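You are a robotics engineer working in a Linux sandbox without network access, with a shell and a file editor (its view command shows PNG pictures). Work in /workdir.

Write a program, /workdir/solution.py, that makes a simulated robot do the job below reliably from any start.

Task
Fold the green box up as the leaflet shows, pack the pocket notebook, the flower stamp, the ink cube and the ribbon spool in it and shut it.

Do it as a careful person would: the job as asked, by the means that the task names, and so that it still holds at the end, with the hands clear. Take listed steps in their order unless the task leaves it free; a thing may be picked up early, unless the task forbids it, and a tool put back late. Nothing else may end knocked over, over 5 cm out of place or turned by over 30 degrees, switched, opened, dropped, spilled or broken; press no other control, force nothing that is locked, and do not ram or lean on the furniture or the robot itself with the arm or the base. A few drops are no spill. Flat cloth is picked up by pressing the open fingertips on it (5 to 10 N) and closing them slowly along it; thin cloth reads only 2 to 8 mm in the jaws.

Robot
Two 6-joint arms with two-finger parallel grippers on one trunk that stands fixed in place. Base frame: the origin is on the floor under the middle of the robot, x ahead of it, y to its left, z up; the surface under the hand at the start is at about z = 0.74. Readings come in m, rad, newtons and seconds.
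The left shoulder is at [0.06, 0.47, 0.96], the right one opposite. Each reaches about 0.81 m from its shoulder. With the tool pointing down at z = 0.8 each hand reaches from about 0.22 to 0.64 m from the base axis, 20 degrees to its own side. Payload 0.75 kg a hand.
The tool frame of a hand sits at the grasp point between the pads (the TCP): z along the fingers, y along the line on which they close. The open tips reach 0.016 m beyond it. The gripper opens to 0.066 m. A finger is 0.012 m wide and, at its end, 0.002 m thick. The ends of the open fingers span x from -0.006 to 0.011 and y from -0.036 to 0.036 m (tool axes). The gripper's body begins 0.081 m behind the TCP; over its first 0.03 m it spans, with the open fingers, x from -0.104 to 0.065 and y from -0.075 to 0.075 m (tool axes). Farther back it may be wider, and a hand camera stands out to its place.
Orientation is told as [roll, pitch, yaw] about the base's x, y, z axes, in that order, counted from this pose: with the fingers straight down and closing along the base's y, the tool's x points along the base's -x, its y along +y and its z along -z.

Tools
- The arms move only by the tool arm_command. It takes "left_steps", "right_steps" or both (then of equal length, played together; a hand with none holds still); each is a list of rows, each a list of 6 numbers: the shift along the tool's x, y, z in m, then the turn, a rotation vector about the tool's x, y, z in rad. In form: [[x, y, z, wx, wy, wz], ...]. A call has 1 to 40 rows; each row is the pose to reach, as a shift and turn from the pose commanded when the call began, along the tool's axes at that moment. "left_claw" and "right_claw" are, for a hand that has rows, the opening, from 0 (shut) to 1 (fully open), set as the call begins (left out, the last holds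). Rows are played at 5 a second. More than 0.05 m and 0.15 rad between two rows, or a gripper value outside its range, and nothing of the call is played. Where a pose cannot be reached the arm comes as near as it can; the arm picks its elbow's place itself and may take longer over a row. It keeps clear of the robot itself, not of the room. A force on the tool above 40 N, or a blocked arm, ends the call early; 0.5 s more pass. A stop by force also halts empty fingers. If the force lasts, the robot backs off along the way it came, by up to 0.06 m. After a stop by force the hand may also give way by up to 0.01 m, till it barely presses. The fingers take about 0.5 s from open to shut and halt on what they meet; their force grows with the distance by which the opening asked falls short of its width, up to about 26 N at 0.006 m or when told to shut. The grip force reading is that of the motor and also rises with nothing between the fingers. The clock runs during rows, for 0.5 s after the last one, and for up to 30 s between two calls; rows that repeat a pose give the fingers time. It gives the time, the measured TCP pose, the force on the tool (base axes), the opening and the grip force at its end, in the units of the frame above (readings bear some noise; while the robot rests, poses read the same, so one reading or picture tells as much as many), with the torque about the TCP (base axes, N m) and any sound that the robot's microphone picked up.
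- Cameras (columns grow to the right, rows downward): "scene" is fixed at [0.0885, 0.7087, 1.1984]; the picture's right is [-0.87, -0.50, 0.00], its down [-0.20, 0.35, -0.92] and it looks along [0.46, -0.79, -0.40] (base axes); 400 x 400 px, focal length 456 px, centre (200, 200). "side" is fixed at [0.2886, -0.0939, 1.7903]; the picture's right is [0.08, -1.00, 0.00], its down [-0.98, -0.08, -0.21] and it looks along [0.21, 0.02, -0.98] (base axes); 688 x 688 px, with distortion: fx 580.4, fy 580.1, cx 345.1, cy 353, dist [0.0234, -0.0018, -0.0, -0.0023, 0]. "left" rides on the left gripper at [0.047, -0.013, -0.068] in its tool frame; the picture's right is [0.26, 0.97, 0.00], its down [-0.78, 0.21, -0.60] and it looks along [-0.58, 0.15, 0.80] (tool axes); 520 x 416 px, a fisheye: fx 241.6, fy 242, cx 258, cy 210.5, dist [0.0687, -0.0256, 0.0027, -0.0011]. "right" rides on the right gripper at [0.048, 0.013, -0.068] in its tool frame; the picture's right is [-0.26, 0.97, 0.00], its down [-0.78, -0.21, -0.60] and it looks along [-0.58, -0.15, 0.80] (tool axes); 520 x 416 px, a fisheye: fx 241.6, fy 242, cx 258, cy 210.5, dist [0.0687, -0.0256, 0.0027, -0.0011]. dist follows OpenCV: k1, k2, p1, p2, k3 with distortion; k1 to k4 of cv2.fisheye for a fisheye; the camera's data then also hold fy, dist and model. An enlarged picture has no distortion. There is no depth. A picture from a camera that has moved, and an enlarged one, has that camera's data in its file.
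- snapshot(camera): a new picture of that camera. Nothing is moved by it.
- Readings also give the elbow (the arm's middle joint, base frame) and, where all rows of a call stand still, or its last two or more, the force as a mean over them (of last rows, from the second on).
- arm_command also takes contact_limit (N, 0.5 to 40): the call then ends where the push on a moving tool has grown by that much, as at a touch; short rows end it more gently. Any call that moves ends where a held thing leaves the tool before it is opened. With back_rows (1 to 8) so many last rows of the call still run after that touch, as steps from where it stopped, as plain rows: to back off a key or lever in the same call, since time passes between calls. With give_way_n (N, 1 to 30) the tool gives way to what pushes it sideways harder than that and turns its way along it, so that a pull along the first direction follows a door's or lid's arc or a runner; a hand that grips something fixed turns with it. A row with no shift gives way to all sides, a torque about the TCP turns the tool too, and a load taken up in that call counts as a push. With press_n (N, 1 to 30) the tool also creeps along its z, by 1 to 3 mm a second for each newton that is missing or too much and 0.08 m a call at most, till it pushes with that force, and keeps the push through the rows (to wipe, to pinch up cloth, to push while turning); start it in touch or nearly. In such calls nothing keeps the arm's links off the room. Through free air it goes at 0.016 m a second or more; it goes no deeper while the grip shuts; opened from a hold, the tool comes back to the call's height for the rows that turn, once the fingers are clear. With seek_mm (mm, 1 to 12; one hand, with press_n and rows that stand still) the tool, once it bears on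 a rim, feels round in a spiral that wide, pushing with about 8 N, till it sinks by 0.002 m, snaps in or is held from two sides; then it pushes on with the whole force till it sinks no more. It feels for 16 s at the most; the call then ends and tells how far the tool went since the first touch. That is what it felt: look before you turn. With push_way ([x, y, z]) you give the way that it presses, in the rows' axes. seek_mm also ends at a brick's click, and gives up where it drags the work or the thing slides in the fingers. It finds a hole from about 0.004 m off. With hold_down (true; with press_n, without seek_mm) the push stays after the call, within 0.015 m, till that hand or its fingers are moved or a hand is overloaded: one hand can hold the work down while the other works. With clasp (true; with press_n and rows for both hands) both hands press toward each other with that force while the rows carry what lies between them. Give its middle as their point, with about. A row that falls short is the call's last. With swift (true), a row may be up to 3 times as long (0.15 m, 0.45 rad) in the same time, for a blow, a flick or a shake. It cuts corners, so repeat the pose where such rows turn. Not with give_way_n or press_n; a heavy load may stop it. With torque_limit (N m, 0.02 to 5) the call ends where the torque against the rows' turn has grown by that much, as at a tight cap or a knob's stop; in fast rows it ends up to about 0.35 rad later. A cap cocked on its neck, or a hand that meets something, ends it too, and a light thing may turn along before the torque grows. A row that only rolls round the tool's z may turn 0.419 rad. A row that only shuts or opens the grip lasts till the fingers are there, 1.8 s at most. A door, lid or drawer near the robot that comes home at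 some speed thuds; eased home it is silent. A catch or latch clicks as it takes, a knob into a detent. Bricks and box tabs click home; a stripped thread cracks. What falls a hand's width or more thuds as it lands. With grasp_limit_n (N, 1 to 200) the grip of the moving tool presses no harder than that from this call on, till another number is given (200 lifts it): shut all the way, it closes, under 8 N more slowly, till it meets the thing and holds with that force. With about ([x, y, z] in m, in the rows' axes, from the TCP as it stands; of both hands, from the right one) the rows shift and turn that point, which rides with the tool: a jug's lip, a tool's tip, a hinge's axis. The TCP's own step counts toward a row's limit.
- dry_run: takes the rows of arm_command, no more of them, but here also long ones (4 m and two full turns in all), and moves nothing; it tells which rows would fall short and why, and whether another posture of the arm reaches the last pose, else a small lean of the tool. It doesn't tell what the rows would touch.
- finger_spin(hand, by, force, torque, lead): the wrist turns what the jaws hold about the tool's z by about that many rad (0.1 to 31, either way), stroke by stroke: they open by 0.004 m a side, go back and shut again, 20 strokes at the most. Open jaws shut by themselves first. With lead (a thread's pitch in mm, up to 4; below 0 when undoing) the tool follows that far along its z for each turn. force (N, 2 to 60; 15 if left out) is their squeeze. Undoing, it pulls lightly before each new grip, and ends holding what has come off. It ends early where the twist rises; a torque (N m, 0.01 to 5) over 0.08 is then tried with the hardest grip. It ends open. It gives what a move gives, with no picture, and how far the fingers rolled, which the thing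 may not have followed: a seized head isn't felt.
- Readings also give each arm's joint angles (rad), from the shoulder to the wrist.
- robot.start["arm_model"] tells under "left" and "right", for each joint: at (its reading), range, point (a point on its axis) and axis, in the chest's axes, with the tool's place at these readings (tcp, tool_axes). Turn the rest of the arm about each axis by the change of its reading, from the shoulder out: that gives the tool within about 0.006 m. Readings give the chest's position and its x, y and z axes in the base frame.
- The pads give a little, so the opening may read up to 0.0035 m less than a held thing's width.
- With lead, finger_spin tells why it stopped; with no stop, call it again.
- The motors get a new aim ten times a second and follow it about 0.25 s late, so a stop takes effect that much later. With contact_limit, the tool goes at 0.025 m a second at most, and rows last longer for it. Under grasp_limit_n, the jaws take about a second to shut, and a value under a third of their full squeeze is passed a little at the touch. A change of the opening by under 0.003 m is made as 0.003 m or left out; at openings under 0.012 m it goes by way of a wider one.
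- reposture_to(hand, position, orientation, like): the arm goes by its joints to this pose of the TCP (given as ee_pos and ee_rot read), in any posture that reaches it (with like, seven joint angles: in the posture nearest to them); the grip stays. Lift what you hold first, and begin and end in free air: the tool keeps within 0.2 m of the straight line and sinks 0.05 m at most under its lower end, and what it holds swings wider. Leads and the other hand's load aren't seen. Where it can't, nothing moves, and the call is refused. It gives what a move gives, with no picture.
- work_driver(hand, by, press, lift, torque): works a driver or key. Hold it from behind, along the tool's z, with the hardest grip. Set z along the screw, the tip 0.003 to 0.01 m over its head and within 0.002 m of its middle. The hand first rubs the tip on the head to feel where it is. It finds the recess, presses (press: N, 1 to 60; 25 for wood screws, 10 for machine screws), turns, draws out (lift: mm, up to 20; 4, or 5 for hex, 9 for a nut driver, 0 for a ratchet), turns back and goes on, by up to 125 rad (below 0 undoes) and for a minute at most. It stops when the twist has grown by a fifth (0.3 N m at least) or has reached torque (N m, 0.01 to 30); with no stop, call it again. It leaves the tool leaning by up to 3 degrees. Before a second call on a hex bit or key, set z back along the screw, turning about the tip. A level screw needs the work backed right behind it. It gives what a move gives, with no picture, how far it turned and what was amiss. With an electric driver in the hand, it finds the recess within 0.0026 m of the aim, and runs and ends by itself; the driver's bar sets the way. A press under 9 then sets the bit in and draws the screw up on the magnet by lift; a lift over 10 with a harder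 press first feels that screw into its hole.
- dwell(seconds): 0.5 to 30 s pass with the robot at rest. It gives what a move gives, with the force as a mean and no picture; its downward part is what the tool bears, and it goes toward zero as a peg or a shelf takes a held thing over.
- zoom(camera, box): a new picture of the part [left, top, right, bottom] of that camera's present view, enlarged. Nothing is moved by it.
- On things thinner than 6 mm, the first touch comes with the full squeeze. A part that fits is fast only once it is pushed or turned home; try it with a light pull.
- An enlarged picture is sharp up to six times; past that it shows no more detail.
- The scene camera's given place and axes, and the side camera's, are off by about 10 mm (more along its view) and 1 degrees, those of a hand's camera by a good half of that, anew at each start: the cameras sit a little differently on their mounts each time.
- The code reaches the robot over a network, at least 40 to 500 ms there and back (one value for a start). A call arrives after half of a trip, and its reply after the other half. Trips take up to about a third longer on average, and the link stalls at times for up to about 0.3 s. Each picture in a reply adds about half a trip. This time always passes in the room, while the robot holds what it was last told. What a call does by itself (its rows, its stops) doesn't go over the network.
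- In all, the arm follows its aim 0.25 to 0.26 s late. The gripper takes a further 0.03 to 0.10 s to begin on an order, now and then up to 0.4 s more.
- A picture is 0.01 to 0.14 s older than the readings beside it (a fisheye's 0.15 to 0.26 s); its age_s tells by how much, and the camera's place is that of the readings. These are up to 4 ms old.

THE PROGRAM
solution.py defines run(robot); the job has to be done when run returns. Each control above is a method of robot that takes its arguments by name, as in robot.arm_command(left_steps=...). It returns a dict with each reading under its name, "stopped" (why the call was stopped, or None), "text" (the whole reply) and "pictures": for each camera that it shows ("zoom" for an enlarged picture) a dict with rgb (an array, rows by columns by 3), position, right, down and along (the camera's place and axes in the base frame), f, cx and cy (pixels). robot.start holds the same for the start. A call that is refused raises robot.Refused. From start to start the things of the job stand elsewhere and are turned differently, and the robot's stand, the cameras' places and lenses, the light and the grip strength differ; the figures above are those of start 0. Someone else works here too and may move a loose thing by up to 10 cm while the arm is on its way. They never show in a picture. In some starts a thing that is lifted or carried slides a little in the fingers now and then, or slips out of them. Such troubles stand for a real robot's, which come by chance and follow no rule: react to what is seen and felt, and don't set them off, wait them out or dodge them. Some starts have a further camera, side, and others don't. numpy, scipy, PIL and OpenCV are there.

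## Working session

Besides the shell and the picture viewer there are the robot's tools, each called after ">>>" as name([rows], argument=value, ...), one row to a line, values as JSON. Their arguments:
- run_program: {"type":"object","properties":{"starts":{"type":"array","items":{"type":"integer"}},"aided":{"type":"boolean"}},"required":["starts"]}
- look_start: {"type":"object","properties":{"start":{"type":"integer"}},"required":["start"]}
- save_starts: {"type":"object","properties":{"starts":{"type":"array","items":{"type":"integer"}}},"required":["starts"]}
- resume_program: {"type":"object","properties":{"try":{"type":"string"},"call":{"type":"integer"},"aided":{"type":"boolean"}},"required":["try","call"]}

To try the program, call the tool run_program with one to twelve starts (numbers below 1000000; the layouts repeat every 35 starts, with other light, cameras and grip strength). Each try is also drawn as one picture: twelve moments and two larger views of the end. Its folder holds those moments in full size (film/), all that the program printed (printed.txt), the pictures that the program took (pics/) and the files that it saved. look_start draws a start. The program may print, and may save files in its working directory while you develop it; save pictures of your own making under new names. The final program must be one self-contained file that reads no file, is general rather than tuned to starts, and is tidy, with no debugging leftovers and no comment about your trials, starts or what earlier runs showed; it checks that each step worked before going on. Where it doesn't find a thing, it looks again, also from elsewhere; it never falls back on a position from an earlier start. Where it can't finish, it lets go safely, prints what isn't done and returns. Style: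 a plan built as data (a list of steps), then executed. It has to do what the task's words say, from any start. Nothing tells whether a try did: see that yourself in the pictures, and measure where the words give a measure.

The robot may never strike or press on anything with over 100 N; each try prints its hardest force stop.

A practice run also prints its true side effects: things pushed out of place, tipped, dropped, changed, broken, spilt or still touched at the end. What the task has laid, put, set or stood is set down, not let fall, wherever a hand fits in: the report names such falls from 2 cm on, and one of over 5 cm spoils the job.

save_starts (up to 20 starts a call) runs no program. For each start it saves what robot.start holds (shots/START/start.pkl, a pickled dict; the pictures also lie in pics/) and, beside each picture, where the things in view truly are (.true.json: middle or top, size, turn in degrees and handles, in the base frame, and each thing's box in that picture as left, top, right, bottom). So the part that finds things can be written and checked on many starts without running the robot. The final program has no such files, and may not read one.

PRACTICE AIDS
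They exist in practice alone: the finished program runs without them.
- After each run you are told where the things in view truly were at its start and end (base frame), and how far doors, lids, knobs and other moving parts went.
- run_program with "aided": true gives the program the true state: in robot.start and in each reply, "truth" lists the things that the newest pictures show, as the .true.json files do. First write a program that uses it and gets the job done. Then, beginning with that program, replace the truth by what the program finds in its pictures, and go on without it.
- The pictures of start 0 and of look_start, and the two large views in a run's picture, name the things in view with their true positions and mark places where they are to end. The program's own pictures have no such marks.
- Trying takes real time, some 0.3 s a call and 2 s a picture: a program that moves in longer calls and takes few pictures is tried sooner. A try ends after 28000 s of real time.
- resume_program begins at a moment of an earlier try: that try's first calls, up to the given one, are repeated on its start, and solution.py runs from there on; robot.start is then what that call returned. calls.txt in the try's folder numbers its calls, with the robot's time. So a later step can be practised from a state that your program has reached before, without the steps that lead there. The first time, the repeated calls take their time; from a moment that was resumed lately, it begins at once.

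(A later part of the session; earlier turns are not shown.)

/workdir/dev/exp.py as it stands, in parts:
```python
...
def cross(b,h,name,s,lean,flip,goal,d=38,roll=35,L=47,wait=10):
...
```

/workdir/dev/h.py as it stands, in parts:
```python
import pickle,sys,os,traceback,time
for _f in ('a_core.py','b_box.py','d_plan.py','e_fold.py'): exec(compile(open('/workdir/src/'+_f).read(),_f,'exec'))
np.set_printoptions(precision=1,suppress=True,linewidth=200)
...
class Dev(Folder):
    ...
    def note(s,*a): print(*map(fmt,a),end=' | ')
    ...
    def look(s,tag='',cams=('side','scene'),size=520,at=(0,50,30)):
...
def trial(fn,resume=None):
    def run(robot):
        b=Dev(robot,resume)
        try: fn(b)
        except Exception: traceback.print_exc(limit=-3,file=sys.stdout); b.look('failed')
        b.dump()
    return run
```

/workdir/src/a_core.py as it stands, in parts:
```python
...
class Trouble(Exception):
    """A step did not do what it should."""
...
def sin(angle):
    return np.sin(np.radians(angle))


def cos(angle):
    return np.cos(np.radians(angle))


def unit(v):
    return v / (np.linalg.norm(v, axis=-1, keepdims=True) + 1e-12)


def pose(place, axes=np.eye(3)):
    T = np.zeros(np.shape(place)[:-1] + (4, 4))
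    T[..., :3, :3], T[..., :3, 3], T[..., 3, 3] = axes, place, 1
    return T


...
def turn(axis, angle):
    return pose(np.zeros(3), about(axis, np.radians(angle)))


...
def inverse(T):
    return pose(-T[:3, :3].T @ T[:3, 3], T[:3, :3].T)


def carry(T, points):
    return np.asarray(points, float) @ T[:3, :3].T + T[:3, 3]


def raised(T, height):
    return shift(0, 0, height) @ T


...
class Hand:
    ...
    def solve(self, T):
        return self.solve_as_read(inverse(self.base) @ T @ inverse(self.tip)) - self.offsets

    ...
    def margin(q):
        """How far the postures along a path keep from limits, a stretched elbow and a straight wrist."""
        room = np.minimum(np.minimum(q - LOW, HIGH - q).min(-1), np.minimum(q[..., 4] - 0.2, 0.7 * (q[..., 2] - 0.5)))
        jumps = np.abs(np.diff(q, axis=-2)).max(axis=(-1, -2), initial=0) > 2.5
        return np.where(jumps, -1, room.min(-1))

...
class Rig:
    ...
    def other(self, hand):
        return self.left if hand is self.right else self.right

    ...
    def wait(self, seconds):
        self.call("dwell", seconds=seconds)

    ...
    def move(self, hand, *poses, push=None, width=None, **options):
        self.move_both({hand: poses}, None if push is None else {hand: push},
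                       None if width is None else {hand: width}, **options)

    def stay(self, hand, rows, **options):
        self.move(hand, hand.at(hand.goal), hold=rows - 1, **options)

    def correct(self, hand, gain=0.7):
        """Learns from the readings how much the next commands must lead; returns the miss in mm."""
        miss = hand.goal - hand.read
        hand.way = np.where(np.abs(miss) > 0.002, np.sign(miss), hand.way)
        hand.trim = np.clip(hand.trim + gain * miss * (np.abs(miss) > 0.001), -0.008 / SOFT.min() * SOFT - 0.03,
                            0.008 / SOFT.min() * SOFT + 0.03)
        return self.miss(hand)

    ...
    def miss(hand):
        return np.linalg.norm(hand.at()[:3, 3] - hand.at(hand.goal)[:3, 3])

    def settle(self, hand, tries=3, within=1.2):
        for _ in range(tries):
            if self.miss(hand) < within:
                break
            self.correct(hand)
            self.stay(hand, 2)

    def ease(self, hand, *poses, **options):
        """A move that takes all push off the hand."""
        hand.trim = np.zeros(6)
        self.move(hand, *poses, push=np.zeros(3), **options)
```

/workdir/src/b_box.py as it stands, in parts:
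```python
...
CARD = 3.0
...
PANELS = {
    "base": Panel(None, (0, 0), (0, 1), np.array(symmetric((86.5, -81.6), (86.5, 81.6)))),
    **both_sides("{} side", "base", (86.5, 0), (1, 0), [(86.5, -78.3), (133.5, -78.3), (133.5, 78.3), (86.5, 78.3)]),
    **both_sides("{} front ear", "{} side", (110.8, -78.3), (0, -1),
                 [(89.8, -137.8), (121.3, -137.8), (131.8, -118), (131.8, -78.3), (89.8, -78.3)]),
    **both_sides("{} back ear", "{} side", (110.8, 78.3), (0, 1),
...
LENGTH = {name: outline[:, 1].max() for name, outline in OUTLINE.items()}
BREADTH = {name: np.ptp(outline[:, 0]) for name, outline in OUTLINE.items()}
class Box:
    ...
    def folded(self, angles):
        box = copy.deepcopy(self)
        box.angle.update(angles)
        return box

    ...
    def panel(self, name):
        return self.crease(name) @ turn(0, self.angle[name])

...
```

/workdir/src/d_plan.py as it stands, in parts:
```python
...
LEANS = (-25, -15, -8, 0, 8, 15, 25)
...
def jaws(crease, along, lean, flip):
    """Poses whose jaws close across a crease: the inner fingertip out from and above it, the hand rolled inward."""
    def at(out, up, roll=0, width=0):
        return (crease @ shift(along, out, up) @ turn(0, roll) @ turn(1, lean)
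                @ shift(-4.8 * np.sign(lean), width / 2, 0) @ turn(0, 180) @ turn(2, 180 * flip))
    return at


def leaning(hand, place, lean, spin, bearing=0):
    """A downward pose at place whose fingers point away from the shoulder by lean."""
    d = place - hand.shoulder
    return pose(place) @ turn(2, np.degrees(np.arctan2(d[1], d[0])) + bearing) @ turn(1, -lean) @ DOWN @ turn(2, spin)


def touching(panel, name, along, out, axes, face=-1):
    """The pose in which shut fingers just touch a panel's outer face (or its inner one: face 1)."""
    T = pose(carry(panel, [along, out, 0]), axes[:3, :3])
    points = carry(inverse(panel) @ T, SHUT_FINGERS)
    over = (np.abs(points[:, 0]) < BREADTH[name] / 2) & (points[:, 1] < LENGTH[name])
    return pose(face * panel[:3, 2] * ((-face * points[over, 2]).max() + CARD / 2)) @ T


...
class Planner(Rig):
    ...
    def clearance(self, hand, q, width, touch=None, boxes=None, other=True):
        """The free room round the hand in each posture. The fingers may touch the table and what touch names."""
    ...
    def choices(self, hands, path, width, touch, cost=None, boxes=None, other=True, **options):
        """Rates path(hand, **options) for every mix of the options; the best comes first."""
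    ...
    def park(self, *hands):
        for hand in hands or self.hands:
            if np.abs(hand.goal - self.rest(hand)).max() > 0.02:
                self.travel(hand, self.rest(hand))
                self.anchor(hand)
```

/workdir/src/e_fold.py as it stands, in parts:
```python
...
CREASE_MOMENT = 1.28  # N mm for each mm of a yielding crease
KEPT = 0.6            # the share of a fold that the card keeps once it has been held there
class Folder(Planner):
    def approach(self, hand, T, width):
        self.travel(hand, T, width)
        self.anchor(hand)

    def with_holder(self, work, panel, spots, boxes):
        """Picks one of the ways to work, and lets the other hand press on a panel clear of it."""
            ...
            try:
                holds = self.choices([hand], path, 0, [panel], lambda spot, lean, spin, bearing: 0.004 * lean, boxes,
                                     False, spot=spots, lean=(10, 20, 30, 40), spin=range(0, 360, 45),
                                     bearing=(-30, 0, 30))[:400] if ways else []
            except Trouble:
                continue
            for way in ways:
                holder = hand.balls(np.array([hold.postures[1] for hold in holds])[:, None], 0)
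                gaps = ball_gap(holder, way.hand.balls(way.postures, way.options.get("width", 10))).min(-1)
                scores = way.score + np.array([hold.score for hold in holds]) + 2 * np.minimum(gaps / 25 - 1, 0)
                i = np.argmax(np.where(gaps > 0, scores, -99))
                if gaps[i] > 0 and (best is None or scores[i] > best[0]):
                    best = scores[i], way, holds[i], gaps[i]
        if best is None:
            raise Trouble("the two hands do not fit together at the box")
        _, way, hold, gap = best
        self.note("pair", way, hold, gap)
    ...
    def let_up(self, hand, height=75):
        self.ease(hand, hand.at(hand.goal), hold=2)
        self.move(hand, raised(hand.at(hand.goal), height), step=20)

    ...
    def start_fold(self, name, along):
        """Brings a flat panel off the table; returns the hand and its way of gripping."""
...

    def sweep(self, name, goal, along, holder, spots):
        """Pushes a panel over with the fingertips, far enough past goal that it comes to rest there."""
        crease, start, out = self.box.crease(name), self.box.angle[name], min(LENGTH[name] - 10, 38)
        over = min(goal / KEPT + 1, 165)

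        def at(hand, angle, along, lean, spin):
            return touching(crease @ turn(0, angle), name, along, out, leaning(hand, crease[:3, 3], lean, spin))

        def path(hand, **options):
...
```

>>> resume_program(try="044_start0", call=31, aided=true)

```text
start 0: the program ran to its end; ended at 250 s after 103 calls; force stops 1, the hardest at 40 N; side effects: kit box left front ear is still touched; picture: runs/045_start0/film.png
truly, at the start (base frame, m): green box middle [0.487, -0.109, 0.741], turned -1.0 degrees; pocket notebook middle [0.627, 0.297, 0.748], turned -35.0 degrees; green box inside top [0.487, -0.107, 0.743], turned -1.0 degrees; flower stamp middle [0.43, 0.277, 0.75], turned 10.0 degrees; ink cube middle [0.37, -0.438, 0.75], turned -88.0 degrees; ribbon spool middle [0.558, -0.429, 0.749], turned -169.0 degrees; green box left front ear middle [0.376, -0.215, 0.741], turned to -0.0 degrees (shut 90.0, open 0.0); green box left side middle [0.377, -0.108, 0.741], turned to 0.0 degrees (shut 90.0, open 0.0); green box front wall middle [0.486, -0.214, 0.741], turned to -0.0 degrees (shut 90.0, open 0.0); green box wall top middle [0.486, -0.241, 0.741], turned to -0.0 degrees (shut 90.0, open 0.0); green box inner wall middle [0.485, -0.268, 0.741], turned to 0.0 degrees (shut 90.0, open 0.0); green box left lid wing middle [0.39, 0.101, 0.741], turned to 0.0 degrees (shut 90.0, open 0.0); green box left back ear middle [0.379, -0.003, 0.741], turned to 0.0 degrees (shut 90.0, open 0.0); green box back wall middle [0.489, -0.004, 0.741], turned to -0.0 degrees (shut 90.0, open 0.0); green box right front ear middle [0.596, -0.218, 0.741], turned to -0.0 degrees (shut 90.0, open 0.0); green box lid middle [0.49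, 0.096, 0.741], turned to 0.0 degrees (shut 90.0, open 0.0)
truly, at the end (base frame, m): green box middle [0.424, -0.078, 0.742], turned -2.0 degrees; pocket notebook middle [0.627, 0.297, 0.748], turned -35.0 degrees; green box inside top [0.425, -0.076, 0.743], turned -2.0 degrees; flower stamp middle [0.43, 0.277, 0.75], turned 10.0 degrees; ink cube middle [0.37, -0.438, 0.75], turned -88.0 degrees; ribbon spool middle [0.558, -0.429, 0.749], turned -169.0 degrees; green box left front ear middle [0.34, -0.183, 0.765], turned to 5.5 degrees (shut 90.0, open 0.0); green box back wall middle [0.427, 0.028, 0.741], turned to 0.0 degrees (shut 90.0, open 0.0); green box left side middle [0.341, -0.075, 0.765], turned to 96.4 degrees (shut 90.0, open 0.0); green box left back ear middle [0.329, 0.025, 0.766], turned to -33.4 degrees (shut 90.0, open 0.0); green box front wall middle [0.421, -0.183, 0.742], turned to -0.2 degrees (shut 90.0, open 0.0); green box wall top middle [0.421, -0.21, 0.742], turned to 1.2 degrees (shut 90.0, open 0.0); green box right side middle [0.511, -0.08, 0.765], turned to 90.4 degrees (shut 90.0, open 0.0); green box inner wall middle [0.42, -0.236, 0.743], turned to 1.3 degrees (shut 90.0, open 0.0); green box right back ear middle [0.526, 0.021, 0.765], turned to -26.7 degrees (shut 90.0, open 0.0); green box lid middle [0.43, 0.128, 0.742], turned to -0.0 degrees (shut 90.0, open 0.0)
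truly, parts that move: green box left front ear turns from 90 (shut) to 0 (open) degrees: -0 at the start, -70.1 to 26.2 on the way, 5.5 at the end; green box left side turns from 90 (shut) to 0 (open) degrees: 0 at the start, 0 to 158.4 on the way, 96.4 at the end; green box front wall turns from 90 (shut) to 0 (open) degrees: -0 at the start, -12.4 to 0.4 on the way, -0.2 at the end; green box wall top turns from 90 (shut) to 0 (open) degrees: -0 at the start, -0.1 to 4.6 on the way, 1.2 at the end; green box inner wall turns from 90 (shut) to 0 (open) degrees: 0 at the start, 0 to 4.9 on the way, 1.3 at the end; green box left lid wing turns from 90 (shut) to 0 (open) degrees: 0 at the start, 0 to 0.1 on the way, 0.1 at the end; green box left back ear turns from 90 (shut) to 0 (open) degrees: 0 at the start, -70.1 to 0.1 on the way, -33.4 at the end; green box back wall turns from 90 (shut) to 0 (open) degrees: -0 at the start, -0.1 to 3 on the way, 0 at the end
start r 0.93 {'along': 40, 'lean': 0, 'flip': 0} | squeeze 6.6 9.3 25.0 | 10 5.6 9.6 18.3 | 22 4.6 9.8 18.8 | 34 -3.4 9.8 17.3 | top -3.4 9.5 17.5 | 
 [46] right side [ 383.3 -105.2] -2.7 tilt 0 rs=22 ls=64
clamp 2.0 | 
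 [56]  [ 383.3 -105.2] -2.7 tilt 0 
pair r 0.03 {'along': -40, 'lean': 0, 'spin': 90} l 0.88 {'spot': (25, 55), 'lean': 30, 'spin': 90, 'bearing': -30} 27.9 | lag 4.4 | lag 1.8 | lag 2.6 | lag 7.3 | 
 [76] held, miss 1.3 [ 382.3 -104.7] -2.6 tilt 0 ls=154 lfe=-59 rs=64 lbe=-59

 [84] left side [ 382.6 -104.6] -2.4 tilt 0 ls=89 lfe=-34 rs=64 lbe=-34
pair r 0.92 {'along': 40, 'lean': 0, 'spin': 135} l 0.92 {'spot': (-25, 55), 'lean': 20, 'spin': 225, 'bearing': 0} 27.3 | lag 7.4 | lag 5.0 | lag 2.7 | lag 9.2 | 
 [106] held, miss 3.1 [ 381.5 -104.7] -3.0 tilt 0 rs=148 rfe=-33 lbe=-34 ls=89 rbe=-33

 [114] right side [ 381.6 -104.9] -3.1 tilt 0 rs=91 rfe=-27 lbe=-34 ls=89 rbe=-27
pair r 0.98 {'along': np.float64(8.0), 'lean': 0, 'spin': 135} l 0.92 {'spot': (0, 55), 'lean': 20, 'spin': 180, 'bearing': -30} 30.0 | lag 1.1 | lag 3.4 | lag 10.2 | lag 25.8 | 
  TEXT 132 ['stopped in row 2 (left hand): the force on the tool passed its limit at 40 N (the readings are from after the stop); the commanded pose is now the measured one']
Traceback (most recent call last):
  File "a_core.py", line 289, in move_both
  File "/workdir/dev/h.py", line 32, in play
    def play(s,*a,**k): super().play(*a,**k); s.keep()
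                        ~~~~~~~~~~~~^^^^^^^^
  File "a_core.py", line 274, in play
h.Trouble: the arm stopped: stopped in row 2 (left hand): the force on the tool passed its limit at 40 N (the readings are from after the stop); the commanded pose is now the measured one

 [134] failed [424.5 -77.6] -1.6 tilt 0 lfe=6 ls=96 lbe=-33 rs=90 rbe=-27
```

```bash
cd /workdir; tail -25 runs/045_start0/calls.txt | cut -c1-150; ls runs/045_start0/pics | tail -12; ls runs/045_start0/film
```

```text
110 214.7 s arm_command
111 215.9 s arm_command
112 217.3 s arm_command
113 217.3 s zoom
114 217.5 s zoom
115 222.8 s arm_command
116 223.6 s reposture_to
117 225.0 s arm_command
118 225.8 s reposture_to
119 227.2 s arm_command
120 228.1 s arm_command
121 229.3 s arm_command
122 230.5 s arm_command
123 231.7 s arm_command
124 236.7 s arm_command
125 237.4 s reposture_to
126 238.8 s arm_command
127 239.8 s arm_command
128 242.0 s arm_command
129 244.2 s arm_command
130 246.4 s arm_command
131 248.6 s arm_command
132 249.7 s arm_command
133 249.7 s zoom
134 249.9 s zoom
132_zoom.json
132_zoom.png
133_zoom.json
133_zoom.png
141_zoom.json
141_zoom.png
142_zoom.json
142_zoom.png
164_zoom.json
164_zoom.png
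165_zoom.json
165_zoom.png
00_0s.png
01_16s.png
02_37s.png
03_47s.png
04_66s.png
05_86s.png
06_109s.png
07_132s.png
08_166s.png
09_187s.png
10_223s.png
11_250s.png
```

View /workdir/runs/045_start0/film.png

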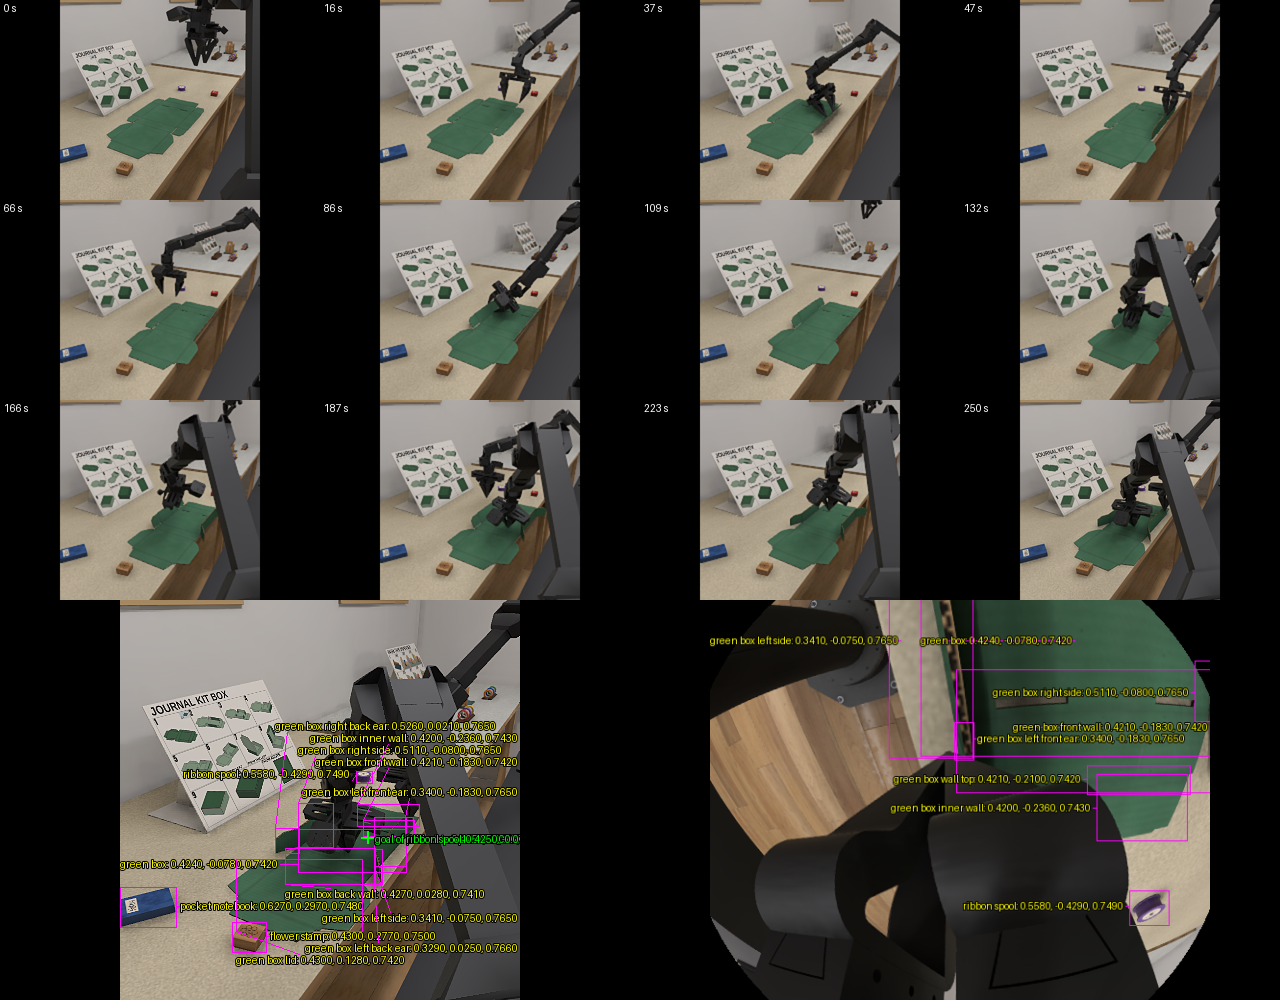

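```bash
cd /workdir/src && python3 - <<'E'
s=open('e_fold.py').read()
a=s.index("    def sweep(self")
s=s[:a]+'''    def sweep(self, name, goal, at, out, widths, holder, spots, cost, **options):
        """Pushes a panel over along at(hand, angle), far enough past goal that it comes to rest there."""
        crease, start = self.box.crease(name), self.box.angle[name]
        over = min(goal / KEPT + 1, 168)

        def path(hand, **mix):
            first = at(hand, start - 16, **mix)
            return [raised(first, 60), first, *[at(hand, angle, **mix) for angle in np.linspace(start, over, 4)[1:]]]

        touch = [name, PANELS[name].parent]
        way = self.with_holder(self.choices(self.hands, path, widths[1], touch, cost, other=False, **options),
                               holder, spots, [self.box, self.box.folded({name: over})])
        hand = way.hand
        self.approach(hand, way.postures[0], widths[0])
        self.move(hand, at(hand, start - 16, **way.options), step=15)
        self.settle(hand, 2, 2)
        load = CREASE_MOMENT * BREADTH[name] / out
        angles = np.linspace(start, over, int((over - start) / 6) + 2)
        for stretch in np.array_split(angles, 4):
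            self.move(hand, *[at(hand, angle, **way.options) for angle in stretch], width=widths[1], swing=7,
                      push=load * (crease @ turn(0, stretch[-1]))[:3, 2])
            self.note("lag", self.correct(hand, 0.5))
            if self.miss(hand) > 14:
                raise Trouble(f"the {name} is stuck")
        self.settle(hand, 4, 1)
        self.look(f"held, miss {self.miss(hand):.1f}")
        self.wait(10)
        self.ease(hand, *[at(hand, angle, **way.options) for angle in np.linspace(over, goal - 12, 10)],
                  width=widths[0], swing=7)
        self.box.angle[name] = goal
        self.let_up(hand, 60)
        self.let_up(self.other(hand))
        self.look(name)

    def lay_over(self, name, goal, holder, spots):
        """Over-folds a standing panel with the shut fingertips."""
        crease, out = self.box.crease(name), LENGTH[name] - 10

        def at(hand, angle, along, lean, spin):
            return touching(crease @ turn(0, angle), name, along, out, leaning(hand, crease[:3, 3], lean, spin))

        self.sweep(name, goal, at, out, (0, 0), holder, spots, lambda along, lean, spin: 0.006 * lean + 0.002 * abs(along),
                   along=(-40, -20, 0, 20, 40), lean=(0, 10, 20, 30), spin=range(0, 360, 45))

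    def turn_ear(self, name, goal, holder, spots):
        """Turns an ear in between the jaws, pushing low on it so that its side does not lean in."""
        crease, out, width = self.box.crease(name), LENGTH[name] - 14, 14

        def at(hand, angle, lean, flip):
            ear = crease @ turn(0, angle)
            down = leaning(hand, crease[:3, 3], lean, 0)[:3, 2]
            x = unit(np.cross(ear[:3, 2], down))
            axes = np.stack([x, np.cross(down, x), down], 1)
            place = carry(ear, [-11 * np.sign(crease[2, 0]), out, -CARD / 2])
            return pose(place + axes[:, 1] * width / 2, axes) @ turn(2, 180 * flip)

        self.sweep(name, goal, at, out, (36, width), holder, spots, lambda lean, flip: 0.02 * lean,
                   lean=(0, 5, 10, 15, 20), flip=(0, 1))
'''
s=s.replace('way.options.get("width", 10)','14')
open('e_fold.py','w').write(s)
E
cd ..; cat > solution.py <<'E'
import sys
sys.path.insert(0,'/workdir/dev')
from h import *
SP=[(x,y) for x in (-40,0,40) for y in (-60,0,60)]
def go(b):
    for n,g in (('left front ear',75),('right front ear',75),('left back ear',86),('right back ear',86)): b.turn_ear(n,g,'base',SP)
    b.park(); b.look()
run=trial(go,(45,114))
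E
```

```text
(no output)
```

>>> resume_program(try="045_start0", call=114, aided=true)

```text
start 0: the program ran to its end; ended at 450 s after 113 calls; force stops 0; side effects: none; picture: runs/046_start0/film.png
truly, at the start (base frame, m): green box middle [0.487, -0.109, 0.741], turned -1.0 degrees; pocket notebook middle [0.627, 0.297, 0.748], turned -35.0 degrees; green box inside top [0.487, -0.107, 0.743], turned -1.0 degrees; flower stamp middle [0.43, 0.277, 0.75], turned 10.0 degrees; ink cube middle [0.37, -0.438, 0.75], turned -88.0 degrees; ribbon spool middle [0.558, -0.429, 0.749], turned -169.0 degrees; green box left front ear middle [0.376, -0.215, 0.741], turned to -0.0 degrees (shut 90.0, open 0.0); green box left side middle [0.377, -0.108, 0.741], turned to 0.0 degrees (shut 90.0, open 0.0); green box front wall middle [0.486, -0.214, 0.741], turned to -0.0 degrees (shut 90.0, open 0.0); green box wall top middle [0.486, -0.241, 0.741], turned to -0.0 degrees (shut 90.0, open 0.0); green box inner wall middle [0.485, -0.268, 0.741], turned to 0.0 degrees (shut 90.0, open 0.0); green box left lid wing middle [0.39, 0.101, 0.741], turned to 0.0 degrees (shut 90.0, open 0.0); green box left back ear middle [0.379, -0.003, 0.741], turned to 0.0 degrees (shut 90.0, open 0.0); green box back wall middle [0.489, -0.004, 0.741], turned to -0.0 degrees (shut 90.0, open 0.0); green box right front ear middle [0.596, -0.218, 0.741], turned to -0.0 degrees (shut 90.0, open 0.0); green box lid middle [0.49, 0.096, 0.741], turned to 0.0 degrees (shut 90.0, open 0.0)
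truly, at the end (base frame, m): green box middle [0.381, -0.107, 0.742], turned -3.0 degrees; pocket notebook middle [0.627, 0.297, 0.748], turned -35.0 degrees; green box inside top [0.381, -0.105, 0.743], turned -3.0 degrees; flower stamp middle [0.43, 0.277, 0.75], turned 10.0 degrees; ink cube middle [0.37, -0.438, 0.75], turned -88.0 degrees; ribbon spool middle [0.558, -0.429, 0.749], turned -169.0 degrees
truly, parts that move: green box left front ear turns from 90 (shut) to 0 (open) degrees: -0 at the start, -70.1 to 126.5 on the way, 74.5 at the end; green box left side turns from 90 (shut) to 0 (open) degrees: 0 at the start, 0 to 158.4 on the way, 72.2 at the end; green box front wall turns from 90 (shut) to 0 (open) degrees: -0 at the start, -0 to 0.4 on the way, 0 at the end; green box wall top turns from 90 (shut) to 0 (open) degrees: -0 at the start, -0.1 to -0 on the way, 0 at the end; green box inner wall turns from 90 (shut) to 0 (open) degrees: 0 at the start, 0 to 0 on the way, -0 at the end; green box left lid wing turns from 90 (shut) to 0 (open) degrees: 0 at the start, 0 to 0.1 on the way, 0.1 at the end; green box left back ear turns from 90 (shut) to 0 (open) degrees: 0 at the start, -70.1 to 143.4 on the way, 85.2 at the end; green box back wall turns from 90 (shut) to 0 (open) degrees: -0 at the start, -0.1 to 0.2 on the way, -0 at the end
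pair r 0.46 {'lean': 0, 'flip': 1} l 0.92 {'spot': (0, 60), 'lean': 20, 'spin': 90, 'bearing': -30} 26.6 | lag 0.4 | lag 1.5 | lag 1.7 | lag 1.0 | 
 [133] held, miss 1.0 [ 381.8 -105.5] -3.0 tilt 0 lfe=125 ls=88 lbe=-34 rbe=-27 rs=91

 [141] left front ear [ 381.7 -105.5] -3.0 tilt 0 lfe=75 ls=86 lbe=-34 rbe=-27 rs=91 rfe=-27
pair r 1.00 {'lean': 0, 'flip': 0} l 0.96 {'spot': (-40, 60), 'lean': 10, 'spin': 45, 'bearing': 0} 30.4 | lag 1.5 | lag 0.1 | lag 1.0 | lag 1.5 | 
 [161] held, miss 0.9 [ 382.  -105.7] -3.0 tilt 0 rfe=126 rs=87 lbe=-34 ls=86 lfe=75 rbe=-27

 [169] right front ear [ 382.2 -105.6] -2.9 tilt 0 rfe=74 lbe=-34 ls=86 rs=86 lfe=75 rbe=-27
pair l 0.25 {'lean': 5, 'flip': 0} r 0.91 {'spot': (0, -60), 'lean': 10, 'spin': 180, 'bearing': 30} 26.2 | lag 0.7 | lag 1.6 | lag 1.5 | lag 2.1 | 
 [187] held, miss 0.9 [ 382.1 -105.7] -3.0 tilt 0 lbe=143 ls=71 rfe=74 lfe=75 rs=86

 [195] left back ear [ 381.5 -106.5] -3.0 tilt 0 lbe=85 lfe=74 rfe=74 ls=72 rs=86
pair l 0.14 {'lean': 20, 'flip': 1} r 0.66 {'spot': (0, -60), 'lean': 20, 'spin': 135, 'bearing': 30} 30.7 | lag 0.9 | lag 2.2 | lag 2.2 | lag 0.5 | 
 [213] held, miss 0.5 [ 381.4 -106.5] -3.0 tilt 0 rbe=142 rs=87 rfe=74 lfe=74 ls=72 lbe=85

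 [221] right back ear [ 380.7 -107.1] -3.2 tilt 0 rbe=85 rfe=74 lfe=74 rs=78 lbe=85 ls=72

 [227]  [ 380.7 -107.1] -3.2 tilt 0
```

```bash
cd /workdir/src && python3 - <<'E'
s=open('e_fold.py').read()
a=s.index("    def turn_ear(self")
s=s[:a]+'''    def turn_ear(self, name, goal, holder, spots):
        """Turns an ear in between the jaws, pushing low on it and down so that its side keeps its angle."""
        crease, out, width = self.box.crease(name), LENGTH[name] - 8, 10

        def at(hand, angle, lean, flip):
            ear = crease @ turn(0, angle)
            late = np.clip((angle - 70) / 70, 0, 1)
            down = unit(leaning(hand, crease[:3, 3], lean, 0)[:3, 2] + 0.2 * late * ear[:3, 2])
            x = unit(np.cross(ear[:3, 2], down))
            axes = np.stack([x, np.cross(down, x), down], 1)
            place = carry(ear, [-(3 + 4 * late) * np.sign(crease[2, 0]), out, -CARD / 2])
            return pose(place + axes[:, 1] * width / 2, axes) @ turn(2, 180 * flip)

        self.sweep(name, goal, at, out, (36, width), holder, spots, lambda lean, flip: 0.02 * lean,
                   lean=(0, 5, 10, 15, 20), flip=(0, 1))
'''
s=s.replace("""                  width=widths[0], swing=7)""","""                  swing=7)""")
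s=s.replace("np.linspace(over, goal - 12, 10)","np.linspace(over, goal - back, 10)").replace("def sweep(self, name, goal, at, out, widths,","def sweep(self, name, goal, at, out, back, widths,").replace("at, out, (0, 0)","at, out, 12, (0, 0)").replace("at, out, (36, width)","at, out, 4, (36, width)")
open('e_fold.py','w').write(s)
E
cd ..; cat > solution.py <<'E'
import sys
sys.path.insert(0,'/workdir/dev')
from h import *
SP=[(x,y) for x in (-40,0,40) for y in (-60,0,60)]
def go(b):
    for n in ('left side','right side'): b.lay_over(n,94,'base',SP)
    for n,g in (('left front ear',85),('right front ear',85),('left back ear',87),('right back ear',87)): b.turn_ear(n,g,'base',SP)
    b.park(); b.look()
run=trial(go,(45,56))
E
```

```text
(no output)
```

>>> resume_program(try="045_start0", call=56, aided=true)

```text
start 0: the program ran to its end; ended at 209 s after 60 calls; force stops 0; side effects: none; picture: runs/047_start0/film.png
truly, at the start (base frame, m): green box middle [0.487, -0.109, 0.741], turned -1.0 degrees; pocket notebook middle [0.627, 0.297, 0.748], turned -35.0 degrees; green box inside top [0.487, -0.107, 0.743], turned -1.0 degrees; flower stamp middle [0.43, 0.277, 0.75], turned 10.0 degrees; ink cube middle [0.37, -0.438, 0.75], turned -88.0 degrees; ribbon spool middle [0.558, -0.429, 0.749], turned -169.0 degrees; green box left front ear middle [0.376, -0.215, 0.741], turned to -0.0 degrees (shut 90.0, open 0.0); green box left side middle [0.377, -0.108, 0.741], turned to 0.0 degrees (shut 90.0, open 0.0); green box front wall middle [0.486, -0.214, 0.741], turned to -0.0 degrees (shut 90.0, open 0.0); green box wall top middle [0.486, -0.241, 0.741], turned to -0.0 degrees (shut 90.0, open 0.0); green box inner wall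 middle [0.485, -0.268, 0.741], turned to 0.0 degrees (shut 90.0, open 0.0); green box left lid wing middle [0.39, 0.101, 0.741], turned to 0.0 degrees (shut 90.0, open 0.0); green box left back ear middle [0.379, -0.003, 0.741], turned to 0.0 degrees (shut 90.0, open 0.0); green box back wall middle [0.489, -0.004, 0.741], turned to -0.0 degrees (shut 90.0, open 0.0); green box right front ear middle [0.596, -0.218, 0.741], turned to -0.0 degrees (shut 90.0, open 0.0); green box lid middle [0.49, 0.096, 0.741], turned to 0.0 degrees (shut 90.0, open 0.0)
truly, at the end (base frame, m): green box middle [0.385, -0.109, 0.741], turned -4.0 degrees; pocket notebook middle [0.627, 0.297, 0.748], turned -35.0 degrees; green box inside top [0.385, -0.107, 0.743], turned -4.0 degrees; flower stamp middle [0.43, 0.277, 0.75], turned 10.0 degrees; ink cube middle [0.37, -0.438, 0.75], turned -88.0 degrees; ribbon spool middle [0.558, -0.429, 0.749], turned -169.0 degrees; green box left back ear middle [0.291, -0.002, 0.766], turned to -36.7 degrees (shut 90.0, open 0.0); green box right side middle [0.469, -0.115, 0.765], turned to 95.0 degrees (shut 90.0, open 0.0); green box left side middle [0.3, -0.103, 0.765], turned to 93.6 degrees (shut 90.0, open 0.0); green box right front ear middle [0.481, -0.216, 0.767], turned to -42.4 degrees (shut 90.0, open 0.0); green box back wall middle [0.392, -0.004, 0.742], turned to 0.0 degrees (shut 90.0, open 0.0); green box right back ear middle [0.493, -0.018, 0.766], turned to -42.4 degrees (shut 90.0, open 0.0); green box front wall middle [0.377, -0.214, 0.742], turned to 0.3 degrees (shut 90.0, open 0.0); green box lid middle [0.399, 0.096, 0.742], turned to -0.1 degrees (shut 90.0, open 0.0); green box left lid wing middle [0.299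, 0.106, 0.742], turned to 0.1 degrees (shut 90.0, open 0.0); green box wall top middle [0.375, -0.241, 0.742], turned to -0.1 degrees (shut 90.0, open 0.0)
truly, parts that move: green box left front ear turns from 90 (shut) to 0 (open) degrees: -0 at the start, -66.2 to -0 on the way, -36.6 at the end; green box left side turns from 90 (shut) to 0 (open) degrees: 0 at the start, 0 to 156.9 on the way, 93.6 at the end; green box front wall turns from 90 (shut) to 0 (open) degrees: -0 at the start, -0 to 1 on the way, 0.3 at the end; green box wall top turns from 90 (shut) to 0 (open) degrees: -0 at the start, -0.1 to -0 on the way, -0.1 at the end; green box inner wall turns from 90 (shut) to 0 (open) degrees: 0 at the start, -0.1 to 0 on the way, -0.1 at the end; green box left lid wing turns from 90 (shut) to 0 (open) degrees: 0 at the start, 0 to 0.1 on the way, 0.1 at the end; green box left back ear turns from 90 (shut) to 0 (open) degrees: 0 at the start, -66.2 to 0.1 on the way, -36.7 at the end; green box back wall turns from 90 (shut) to 0 (open) degrees: -0 at the start, -0.1 to 0.3 on the way, 0 at the end
pair l 0.07 {'along': 40, 'lean': 0, 'spin': 45} r 0.92 {'spot': (40, -60), 'lean': 20, 'spin': 135, 'bearing': 30} 24.1 | lag 7.8 | lag 3.0 | lag 4.8 | lag 10.8 | 
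 [76] held, miss 3.7 [ 385.5 -107.5] -2.9 tilt 0 ls=155 lbe=-60 rs=64 lfe=-60

 [84] left side [ 385.7 -106.8] -3.2 tilt 0 ls=94 lbe=-37 rs=64 lfe=-37
pair r 0.92 {'along': 40, 'lean': 0, 'spin': 45} l 0.92 {'spot': (-40, 60), 'lean': 20, 'spin': 90, 'bearing': -30} 25.8 | lag 7.4 | lag 3.1 | lag 2.9 | lag 13.0 | 
 [106] held, miss 3.9 [ 385.2 -108.5] -3.8 tilt 0 rs=160 rfe=-75 lbe=-37 ls=94 rbe=-75

 [114] right side [ 384.7 -108.7] -4.0 tilt 0 lbe=-37 rs=95 ls=94 rfe=-42 rbe=-42
Traceback (most recent call last):
  File "e_fold.py", line 189, in turn_ear
  File "e_fold.py", line 142, in sweep
  File "d_plan.py", line 96, in choices
h.Trouble: no posture reaches the work

 [116] failed [ 384.7 -108.7] -4.0 tilt 0 lbe=-37 rs=95 ls=94 rfe=-42 rbe=-42
```

```bash
cd /workdir; cat >> dev/h.py <<'E'
class Fake:
    class Refused(Exception): pass
    def __init__(s,n=0): s.start=pickle.load(open(f'/workdir/shots/{n}/start.pkl','rb'))
def offline(run,call): return Dev(Fake(),(run,call))
def why(b,path,width,touch,hands=None,**options):
    for hand in hands or b.hands:
        for v in itertools.product(*options.values()):
            k=dict(zip(options,v)); q=hand.solve(np.array(path(hand,**k))); print(hand.name,k,'margin %.2f'%hand.margin(q),'room',b.clearance(hand,q,width,touch,None,False),'q5',q[:,5],'q2 %.2f q4 %.2f'%(q[:,2].min(),q[:,4].min()))
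E
python3 - <<'E'
import sys; sys.path.insert(0,'dev')
from h import *
b=offline(47,114)
def ch(hands,path,width,touch,cost=None,other=True,**o): why(b,path,width,touch,[b.right],**o); raise SystemExit
b.choices=ch
b.turn_ear('left front ear',85,'base',[(0,0)])
E
```

```text
right {'lean': 0, 'flip': 0} margin -1.00 room [65.3  5.3 40.7 35.4 30.5] q5 [-2.8 -2.8  2.   1.  -0.2] q2 1.77 q4 0.63
right {'lean': 0, 'flip': 1} margin -1.00 room [66.3 11.  40.7 35.4 30.5] q5 [ 0.4  0.4 -1.1 -2.2  2.9] q2 1.80 q4 0.64
right {'lean': 5, 'flip': 0} margin -1.00 room [57.4 -2.6 40.3 35.1 30.4] q5 [-2.8 -2.8  2.   0.9 -0.3] q2 1.85 q4 0.50
right {'lean': 5, 'flip': 1} margin -1.00 room [60.6  4.1 40.3 35.1 30.4] q5 [ 0.4  0.4 -1.1 -2.2  2.9] q2 1.88 q4 0.52
right {'lean': 10, 'flip': 0} margin -1.00 room [ 48.8 -11.2  39.9  34.6  30.3] q5 [-2.7 -2.7  1.9  0.9 -0.4] q2 1.93 q4 0.37
right {'lean': 10, 'flip': 1} margin -1.00 room [54.4 -3.1 39.9 34.6 26.5] q5 [ 0.4  0.4 -1.2 -2.2  2.8] q2 1.96 q4 0.39
right {'lean': 15, 'flip': 0} margin -1.00 room [ 39.5 -20.5  36.6  34.1  26.7] q5 [-2.7 -2.7  1.8  0.8 -0.5] q2 2.01 q4 0.24
right {'lean': 15, 'flip': 1} margin -1.00 room [ 47.9 -10.6  39.5  30.7  17.2] q5 [ 0.4  0.4 -1.3 -2.4  2.6] q2 2.04 q4 0.26
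right {'lean': 20, 'flip': 0} margin -1.00 room [ 29.5 -30.5  29.7  33.5  19.3] q5 [-2.7 -2.7  1.6  0.5 -0.7] q2 2.08 q4 0.10
right {'lean': 20, 'flip': 1} margin -1.00 room [ 41.  -17.2  34.2  24.2   8.6] q5 [ 0.4  0.4 -1.5 -2.6  2.4] q2 2.11 q4 0.12
```

```bash
cd /workdir/src && python3 - <<'E'
s=open('e_fold.py').read()
s=s.replace("""        angles = np.linspace(start, over, int((over - start) / 6) + 2)
        for stretch in np.array_split(angles, 4):
            self.move(hand, *[at(hand, angle, **way.options) for angle in stretch], width=widths[1], swing=7,
""","""        angles = np.linspace(start, over, int((over - start) / 6) + 2)
        for stretch in filter(len, [angles[angles < 0], *np.array_split(angles[angles >= 0], 4)]):
            self.move(hand, *[at(hand, angle, **way.options) for angle in stretch], width=width(stretch[0]), swing=7,
""")
s=s.replace("out, back, widths,","out, back, width,").replace("path, widths[1], touch","path, width(over), touch").replace("way.postures[0], widths[0])","way.postures[0], width(start - 16))").replace("12, (0, 0), holder","12, lambda angle: 0, holder")
a=s.index("    def turn_ear(self")
s=s[:a]+'''    def turn_ear(self, name, goal, holder, spots):
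        """Turns an ear in between the jaws, pushing low on it and down so that its side keeps its angle."""
        crease, out = self.box.crease(name), LENGTH[name] - 8

        def width(angle):
            return 36 if angle < 0 else 10

        def at(hand, angle, lean, flip):
            push = (crease @ turn(0, np.clip(angle, 0, 135)))[:3, 2]
            late = np.clip((angle - 70) / 70, 0, 1)
            down = unit(leaning(hand, crease[:3, 3], lean, 0)[:3, 2] + 0.2 * late * push)
            x = unit(np.cross(push, down))
            axes = np.stack([x, np.cross(down, x), down], 1)
            place = carry(crease @ turn(0, angle), [-(3 + 4 * late) * np.sign(crease[2, 0]), out, -CARD / 2])
            return pose(place + axes[:, 1] * width(angle) / 2, axes) @ turn(2, 180 * flip)

        self.sweep(name, goal, at, out, 4, width, holder, spots, lambda lean, flip: 0.02 * lean,
                   lean=(0, 5, 10, 15, 20), flip=(0, 1))
'''
open('e_fold.py','w').write(s)
E
cd ..; sed -i "/lay_over/d; s/(45,56)/(47,114)/" solution.py
```

```text
(no output)
```

>>> resume_program(try="047_start0", call=114, aided=true)

```text
start 0: the program ran to its end; ended at 426 s after 117 calls; force stops 0; side effects: none; picture: runs/048_start0/film.png
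truly, at the start (base frame, m): green box middle [0.487, -0.109, 0.741], turned -1.0 degrees; pocket notebook middle [0.627, 0.297, 0.748], turned -35.0 degrees; green box inside top [0.487, -0.107, 0.743], turned -1.0 degrees; flower stamp middle [0.43, 0.277, 0.75], turned 10.0 degrees; ink cube middle [0.37, -0.438, 0.75], turned -88.0 degrees; ribbon spool middle [0.558, -0.429, 0.749], turned -169.0 degrees; green box left front ear middle [0.376, -0.215, 0.741], turned to -0.0 degrees (shut 90.0, open 0.0); green box left side middle [0.377, -0.108, 0.741], turned to 0.0 degrees (shut 90.0, open 0.0); green box front wall middle [0.486, -0.214, 0.741], turned to -0.0 degrees (shut 90.0, open 0.0); green box wall top middle [0.486, -0.241, 0.741], turned to -0.0 degrees (shut 90.0, open 0.0); green box inner wall middle [0.485, -0.268, 0.741], turned to 0.0 degrees (shut 90.0, open 0.0); green box left lid wing middle [0.39, 0.101, 0.741], turned to 0.0 degrees (shut 90.0, open 0.0); green box left back ear middle [0.379, -0.003, 0.741], turned to 0.0 degrees (shut 90.0, open 0.0); green box back wall middle [0.489, -0.004, 0.741], turned to -0.0 degrees (shut 90.0, open 0.0); green box right front ear middle [0.596, -0.218, 0.741], turned to -0.0 degrees (shut 90.0, open 0.0); green box lid middle [0.49, 0.096, 0.741], turned to 0.0 degrees (shut 90.0, open 0.0)
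truly, at the end (base frame, m): green box middle [0.385, -0.108, 0.742], turned -3.0 degrees; pocket notebook middle [0.627, 0.297, 0.748], turned -35.0 degrees; green box inside top [0.385, -0.106, 0.743], turned -3.0 degrees; flower stamp middle [0.43, 0.277, 0.75], turned 10.0 degrees; ink cube middle [0.37, -0.438, 0.75], turned -88.0 degrees; ribbon spool middle [0.558, -0.429, 0.749], turned -169.0 degrees
truly, parts that move: green box left front ear turns from 90 (shut) to 0 (open) degrees: -0 at the start, -66.2 to 143.2 on the way, 84 at the end; green box left side turns from 90 (shut) to 0 (open) degrees: 0 at the start, 0 to 156.9 on the way, 88.2 at the end; green box front wall turns from 90 (shut) to 0 (open) degrees: -0 at the start, -0 to 1 on the way, 0 at the end; green box wall top turns from 90 (shut) to 0 (open) degrees: -0 at the start, -0.1 to -0 on the way, 0 at the end; green box inner wall turns from 90 (shut) to 0 (open) degrees: 0 at the start, -0.1 to 0 on the way, 0 at the end; green box left lid wing turns from 90 (shut) to 0 (open) degrees: 0 at the start, 0 to 0.1 on the way, 0.1 at the end; green box left back ear turns from 90 (shut) to 0 (open) degrees: 0 at the start, -66.2 to 147.3 on the way, 84.5 at the end; green box back wall turns from 90 (shut) to 0 (open) degrees: -0 at the start, -0.1 to 0.3 on the way, -0 at the end
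pair r 1.00 {'lean': 0, 'flip': 0} l 0.83 {'spot': (-40, 60), 'lean': 30, 'spin': 270, 'bearing': -30} 27.4 | lag 1.3 | lag 1.4 | lag 2.1 | lag 1.1 | lag 0.2 | 
 [132] held, miss 0.2 [ 384.7 -108.8] -4.0 tilt 0 lfe=143 ls=91 lbe=-37 rs=95 rbe=-42

 [140] left front ear [ 384.6 -108.8] -3.9 tilt 0 lfe=84 lbe=-37 ls=89 rfe=-42 rs=95 rbe=-42
pair r 1.00 {'lean': 0, 'flip': 0} l 0.92 {'spot': (-40, 60), 'lean': 20, 'spin': 270, 'bearing': -30} 29.8 | lag 1.8 | lag 0.8 | lag 1.5 | lag 1.2 | lag 0.9 | 
 [158] held, miss 0.9 [ 385.  -109.3] -4.1 tilt 0 rfe=143 rs=90 lbe=-37 ls=89 lfe=84

 [166] right front ear [ 384.6 -109.3] -3.9 tilt 0 rfe=86 lbe=-37 ls=89 lfe=84 rs=89 rbe=-42
pair l 0.80 {'lean': 5, 'flip': 1} r 0.49 {'spot': (0, -60), 'lean': 40, 'spin': 90, 'bearing': 30} 25.5 | lag 1.7 | lag 1.5 | lag 0.6 | lag 0.9 | lag 0.8 | 
 [184] held, miss 0.8 [ 385.1 -109. ] -4.0 tilt 0 lbe=146 ls=89 rfe=86 lfe=84 rs=89 rbe=-42

 [192] left back ear [ 385.9 -108.3] -3.8 tilt 0 lbe=84 lfe=84 rfe=86 ls=88 rs=89
pair l 0.26 {'lean': 20, 'flip': 1} r 0.57 {'spot': (0, -60), 'lean': 30, 'spin': 90, 'bearing': 30} 43.0 | lag 1.4 | lag 0.8 | lag 2.0 | lag 1.8 | lag 3.9 | 
 [217] held, miss 3.7 [ 386.6 -108.7] -4.1 tilt 0 rbe=146 rs=92 rfe=86 lfe=84 ls=88 lbe=84

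 [225] right back ear [ 385.  -107.7] -3.0 tilt 0 rbe=85 rfe=86 lfe=84 rs=92 lbe=84 ls=88

 [231]  [ 385.  -107.7] -3.0 tilt 0
```

```bash
cd /workdir/src && cat >> e_fold.py <<'E'

    def roll_front(self, spots):
        """Raises the front wall with the outer finger, rolls it over the ears and squeezes the tabs home."""
        crease, bent = self.box.crease("front wall"), self.box.angle["wall top"] + self.box.angle["inner wall"]

        def face(wall, top, inner, out):
            box = self.box.folded({"front wall": wall, "wall top": top, "inner wall": inner})
            return carry(inverse(crease) @ box.panel("inner wall"), [0, out, -CARD / 2])[1:]

        def keys(lean, flip, roll):
            grip = jaws(crease, 0, lean, flip)

            def outer(point, roll, width):
                return grip(*(point - width * np.array([cos(roll), sin(roll)])), roll, width)

            under = [outer(np.array(p), roll, 50) for p in ((112, 70), (112, 3), (92, 3))]
            rise = [outer(face(wall, bent / 2 + 3, bent / 2 + 3, 36), roll, 50) for wall in np.linspace(0, 91, 12)]
            over = [outer(face(91, top, 14, 34), roll * (1 - top / 130), 50) for top in np.linspace(bent / 2, 88, 8)]
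            point = face(91, 88, 14, 34)
            swap = [outer(point, roll / 4, 0), grip(*point, 0, 54)]
            down = [(grip(*face(91, 90, inner, 33), 0, width), width)
                    for inner, width in ((30, 46), (45, 34), (60, 25), (75, 17), (90, 6))]
            return under, rise, over, swap, down

        def path(hand, **mix):
            under, rise, over, swap, down = keys(**mix)
            return [under[0], under[1], rise[6], rise[-1], over[-1], swap[1], down[-1][0]]

        touch = ["front wall", "wall top", "inner wall", "left front ear", "right front ear", "base"]
        way = self.with_holder(self.choices(self.hands, path, 40, touch, lambda lean, flip, roll: 0.012 * (abs(lean) + roll + 45),
                                            other=False, lean=LEANS, flip=(0, 1), roll=(-45, -35, -25)),
                               "base", spots, [self.box])
        hand = way.hand
        under, rise, over, swap, down = keys(**way.options)
        cams = ("side", "scene", "left", "right")
        self.approach(hand, under[0], 50)
        self.move(hand, raised(under[1], 3), step=15)
        self.settle(hand)
        self.move(hand, under[1], under[2], step=5)
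        self.look("under", cams)
        for stretch in (rise[:4], rise[4:8], rise[8:], over[:4], over[4:]):
            self.move(hand, *stretch)
            self.note("lag", self.correct(hand, 0.7))
            self.look("up", cams)
        self.settle(hand)
        self.move(hand, swap[0], width=0, step=25, swing=8, hold=2)
        self.move(hand, swap[1], width=54, step=25, swing=8, hold=2)
        self.settle(hand)
        self.look("swapped", cams)
        for T, width in down:
            self.move(hand, T, width=width, step=5, hold=1)
            self.note("lag", self.correct(hand, 0.5), hand.width, hand.squeeze)
            self.look("down", cams)
        self.stay(hand, 4, width=0, grasp_limit_n=200)
        self.note(hand.width, hand.squeeze)
        self.look("squeezed", cams)
        self.stay(hand, 5, push=-12 * Z)
        self.look("pressed", cams)
        self.wait(5)
        self.ease(hand, hand.at(hand.goal), width=30, hold=3)
        self.let_up(hand, 70)
        self.let_up(self.other(hand))
        self.look("free", cams)
E
cd ..; cat > solution.py <<'E'
import sys
sys.path.insert(0,'/workdir/dev')
from h import *
SP=[(x,y) for x in (-30,0,30) for y in (45,65)]
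def go(b):
    h,o=b.start_fold('wall top',(-15,0,15)); b.let_up(h); b.park(); b.look()
    b.roll_front(SP)
run=trial(go,(48,231))
E
```

```text
(no output)
```

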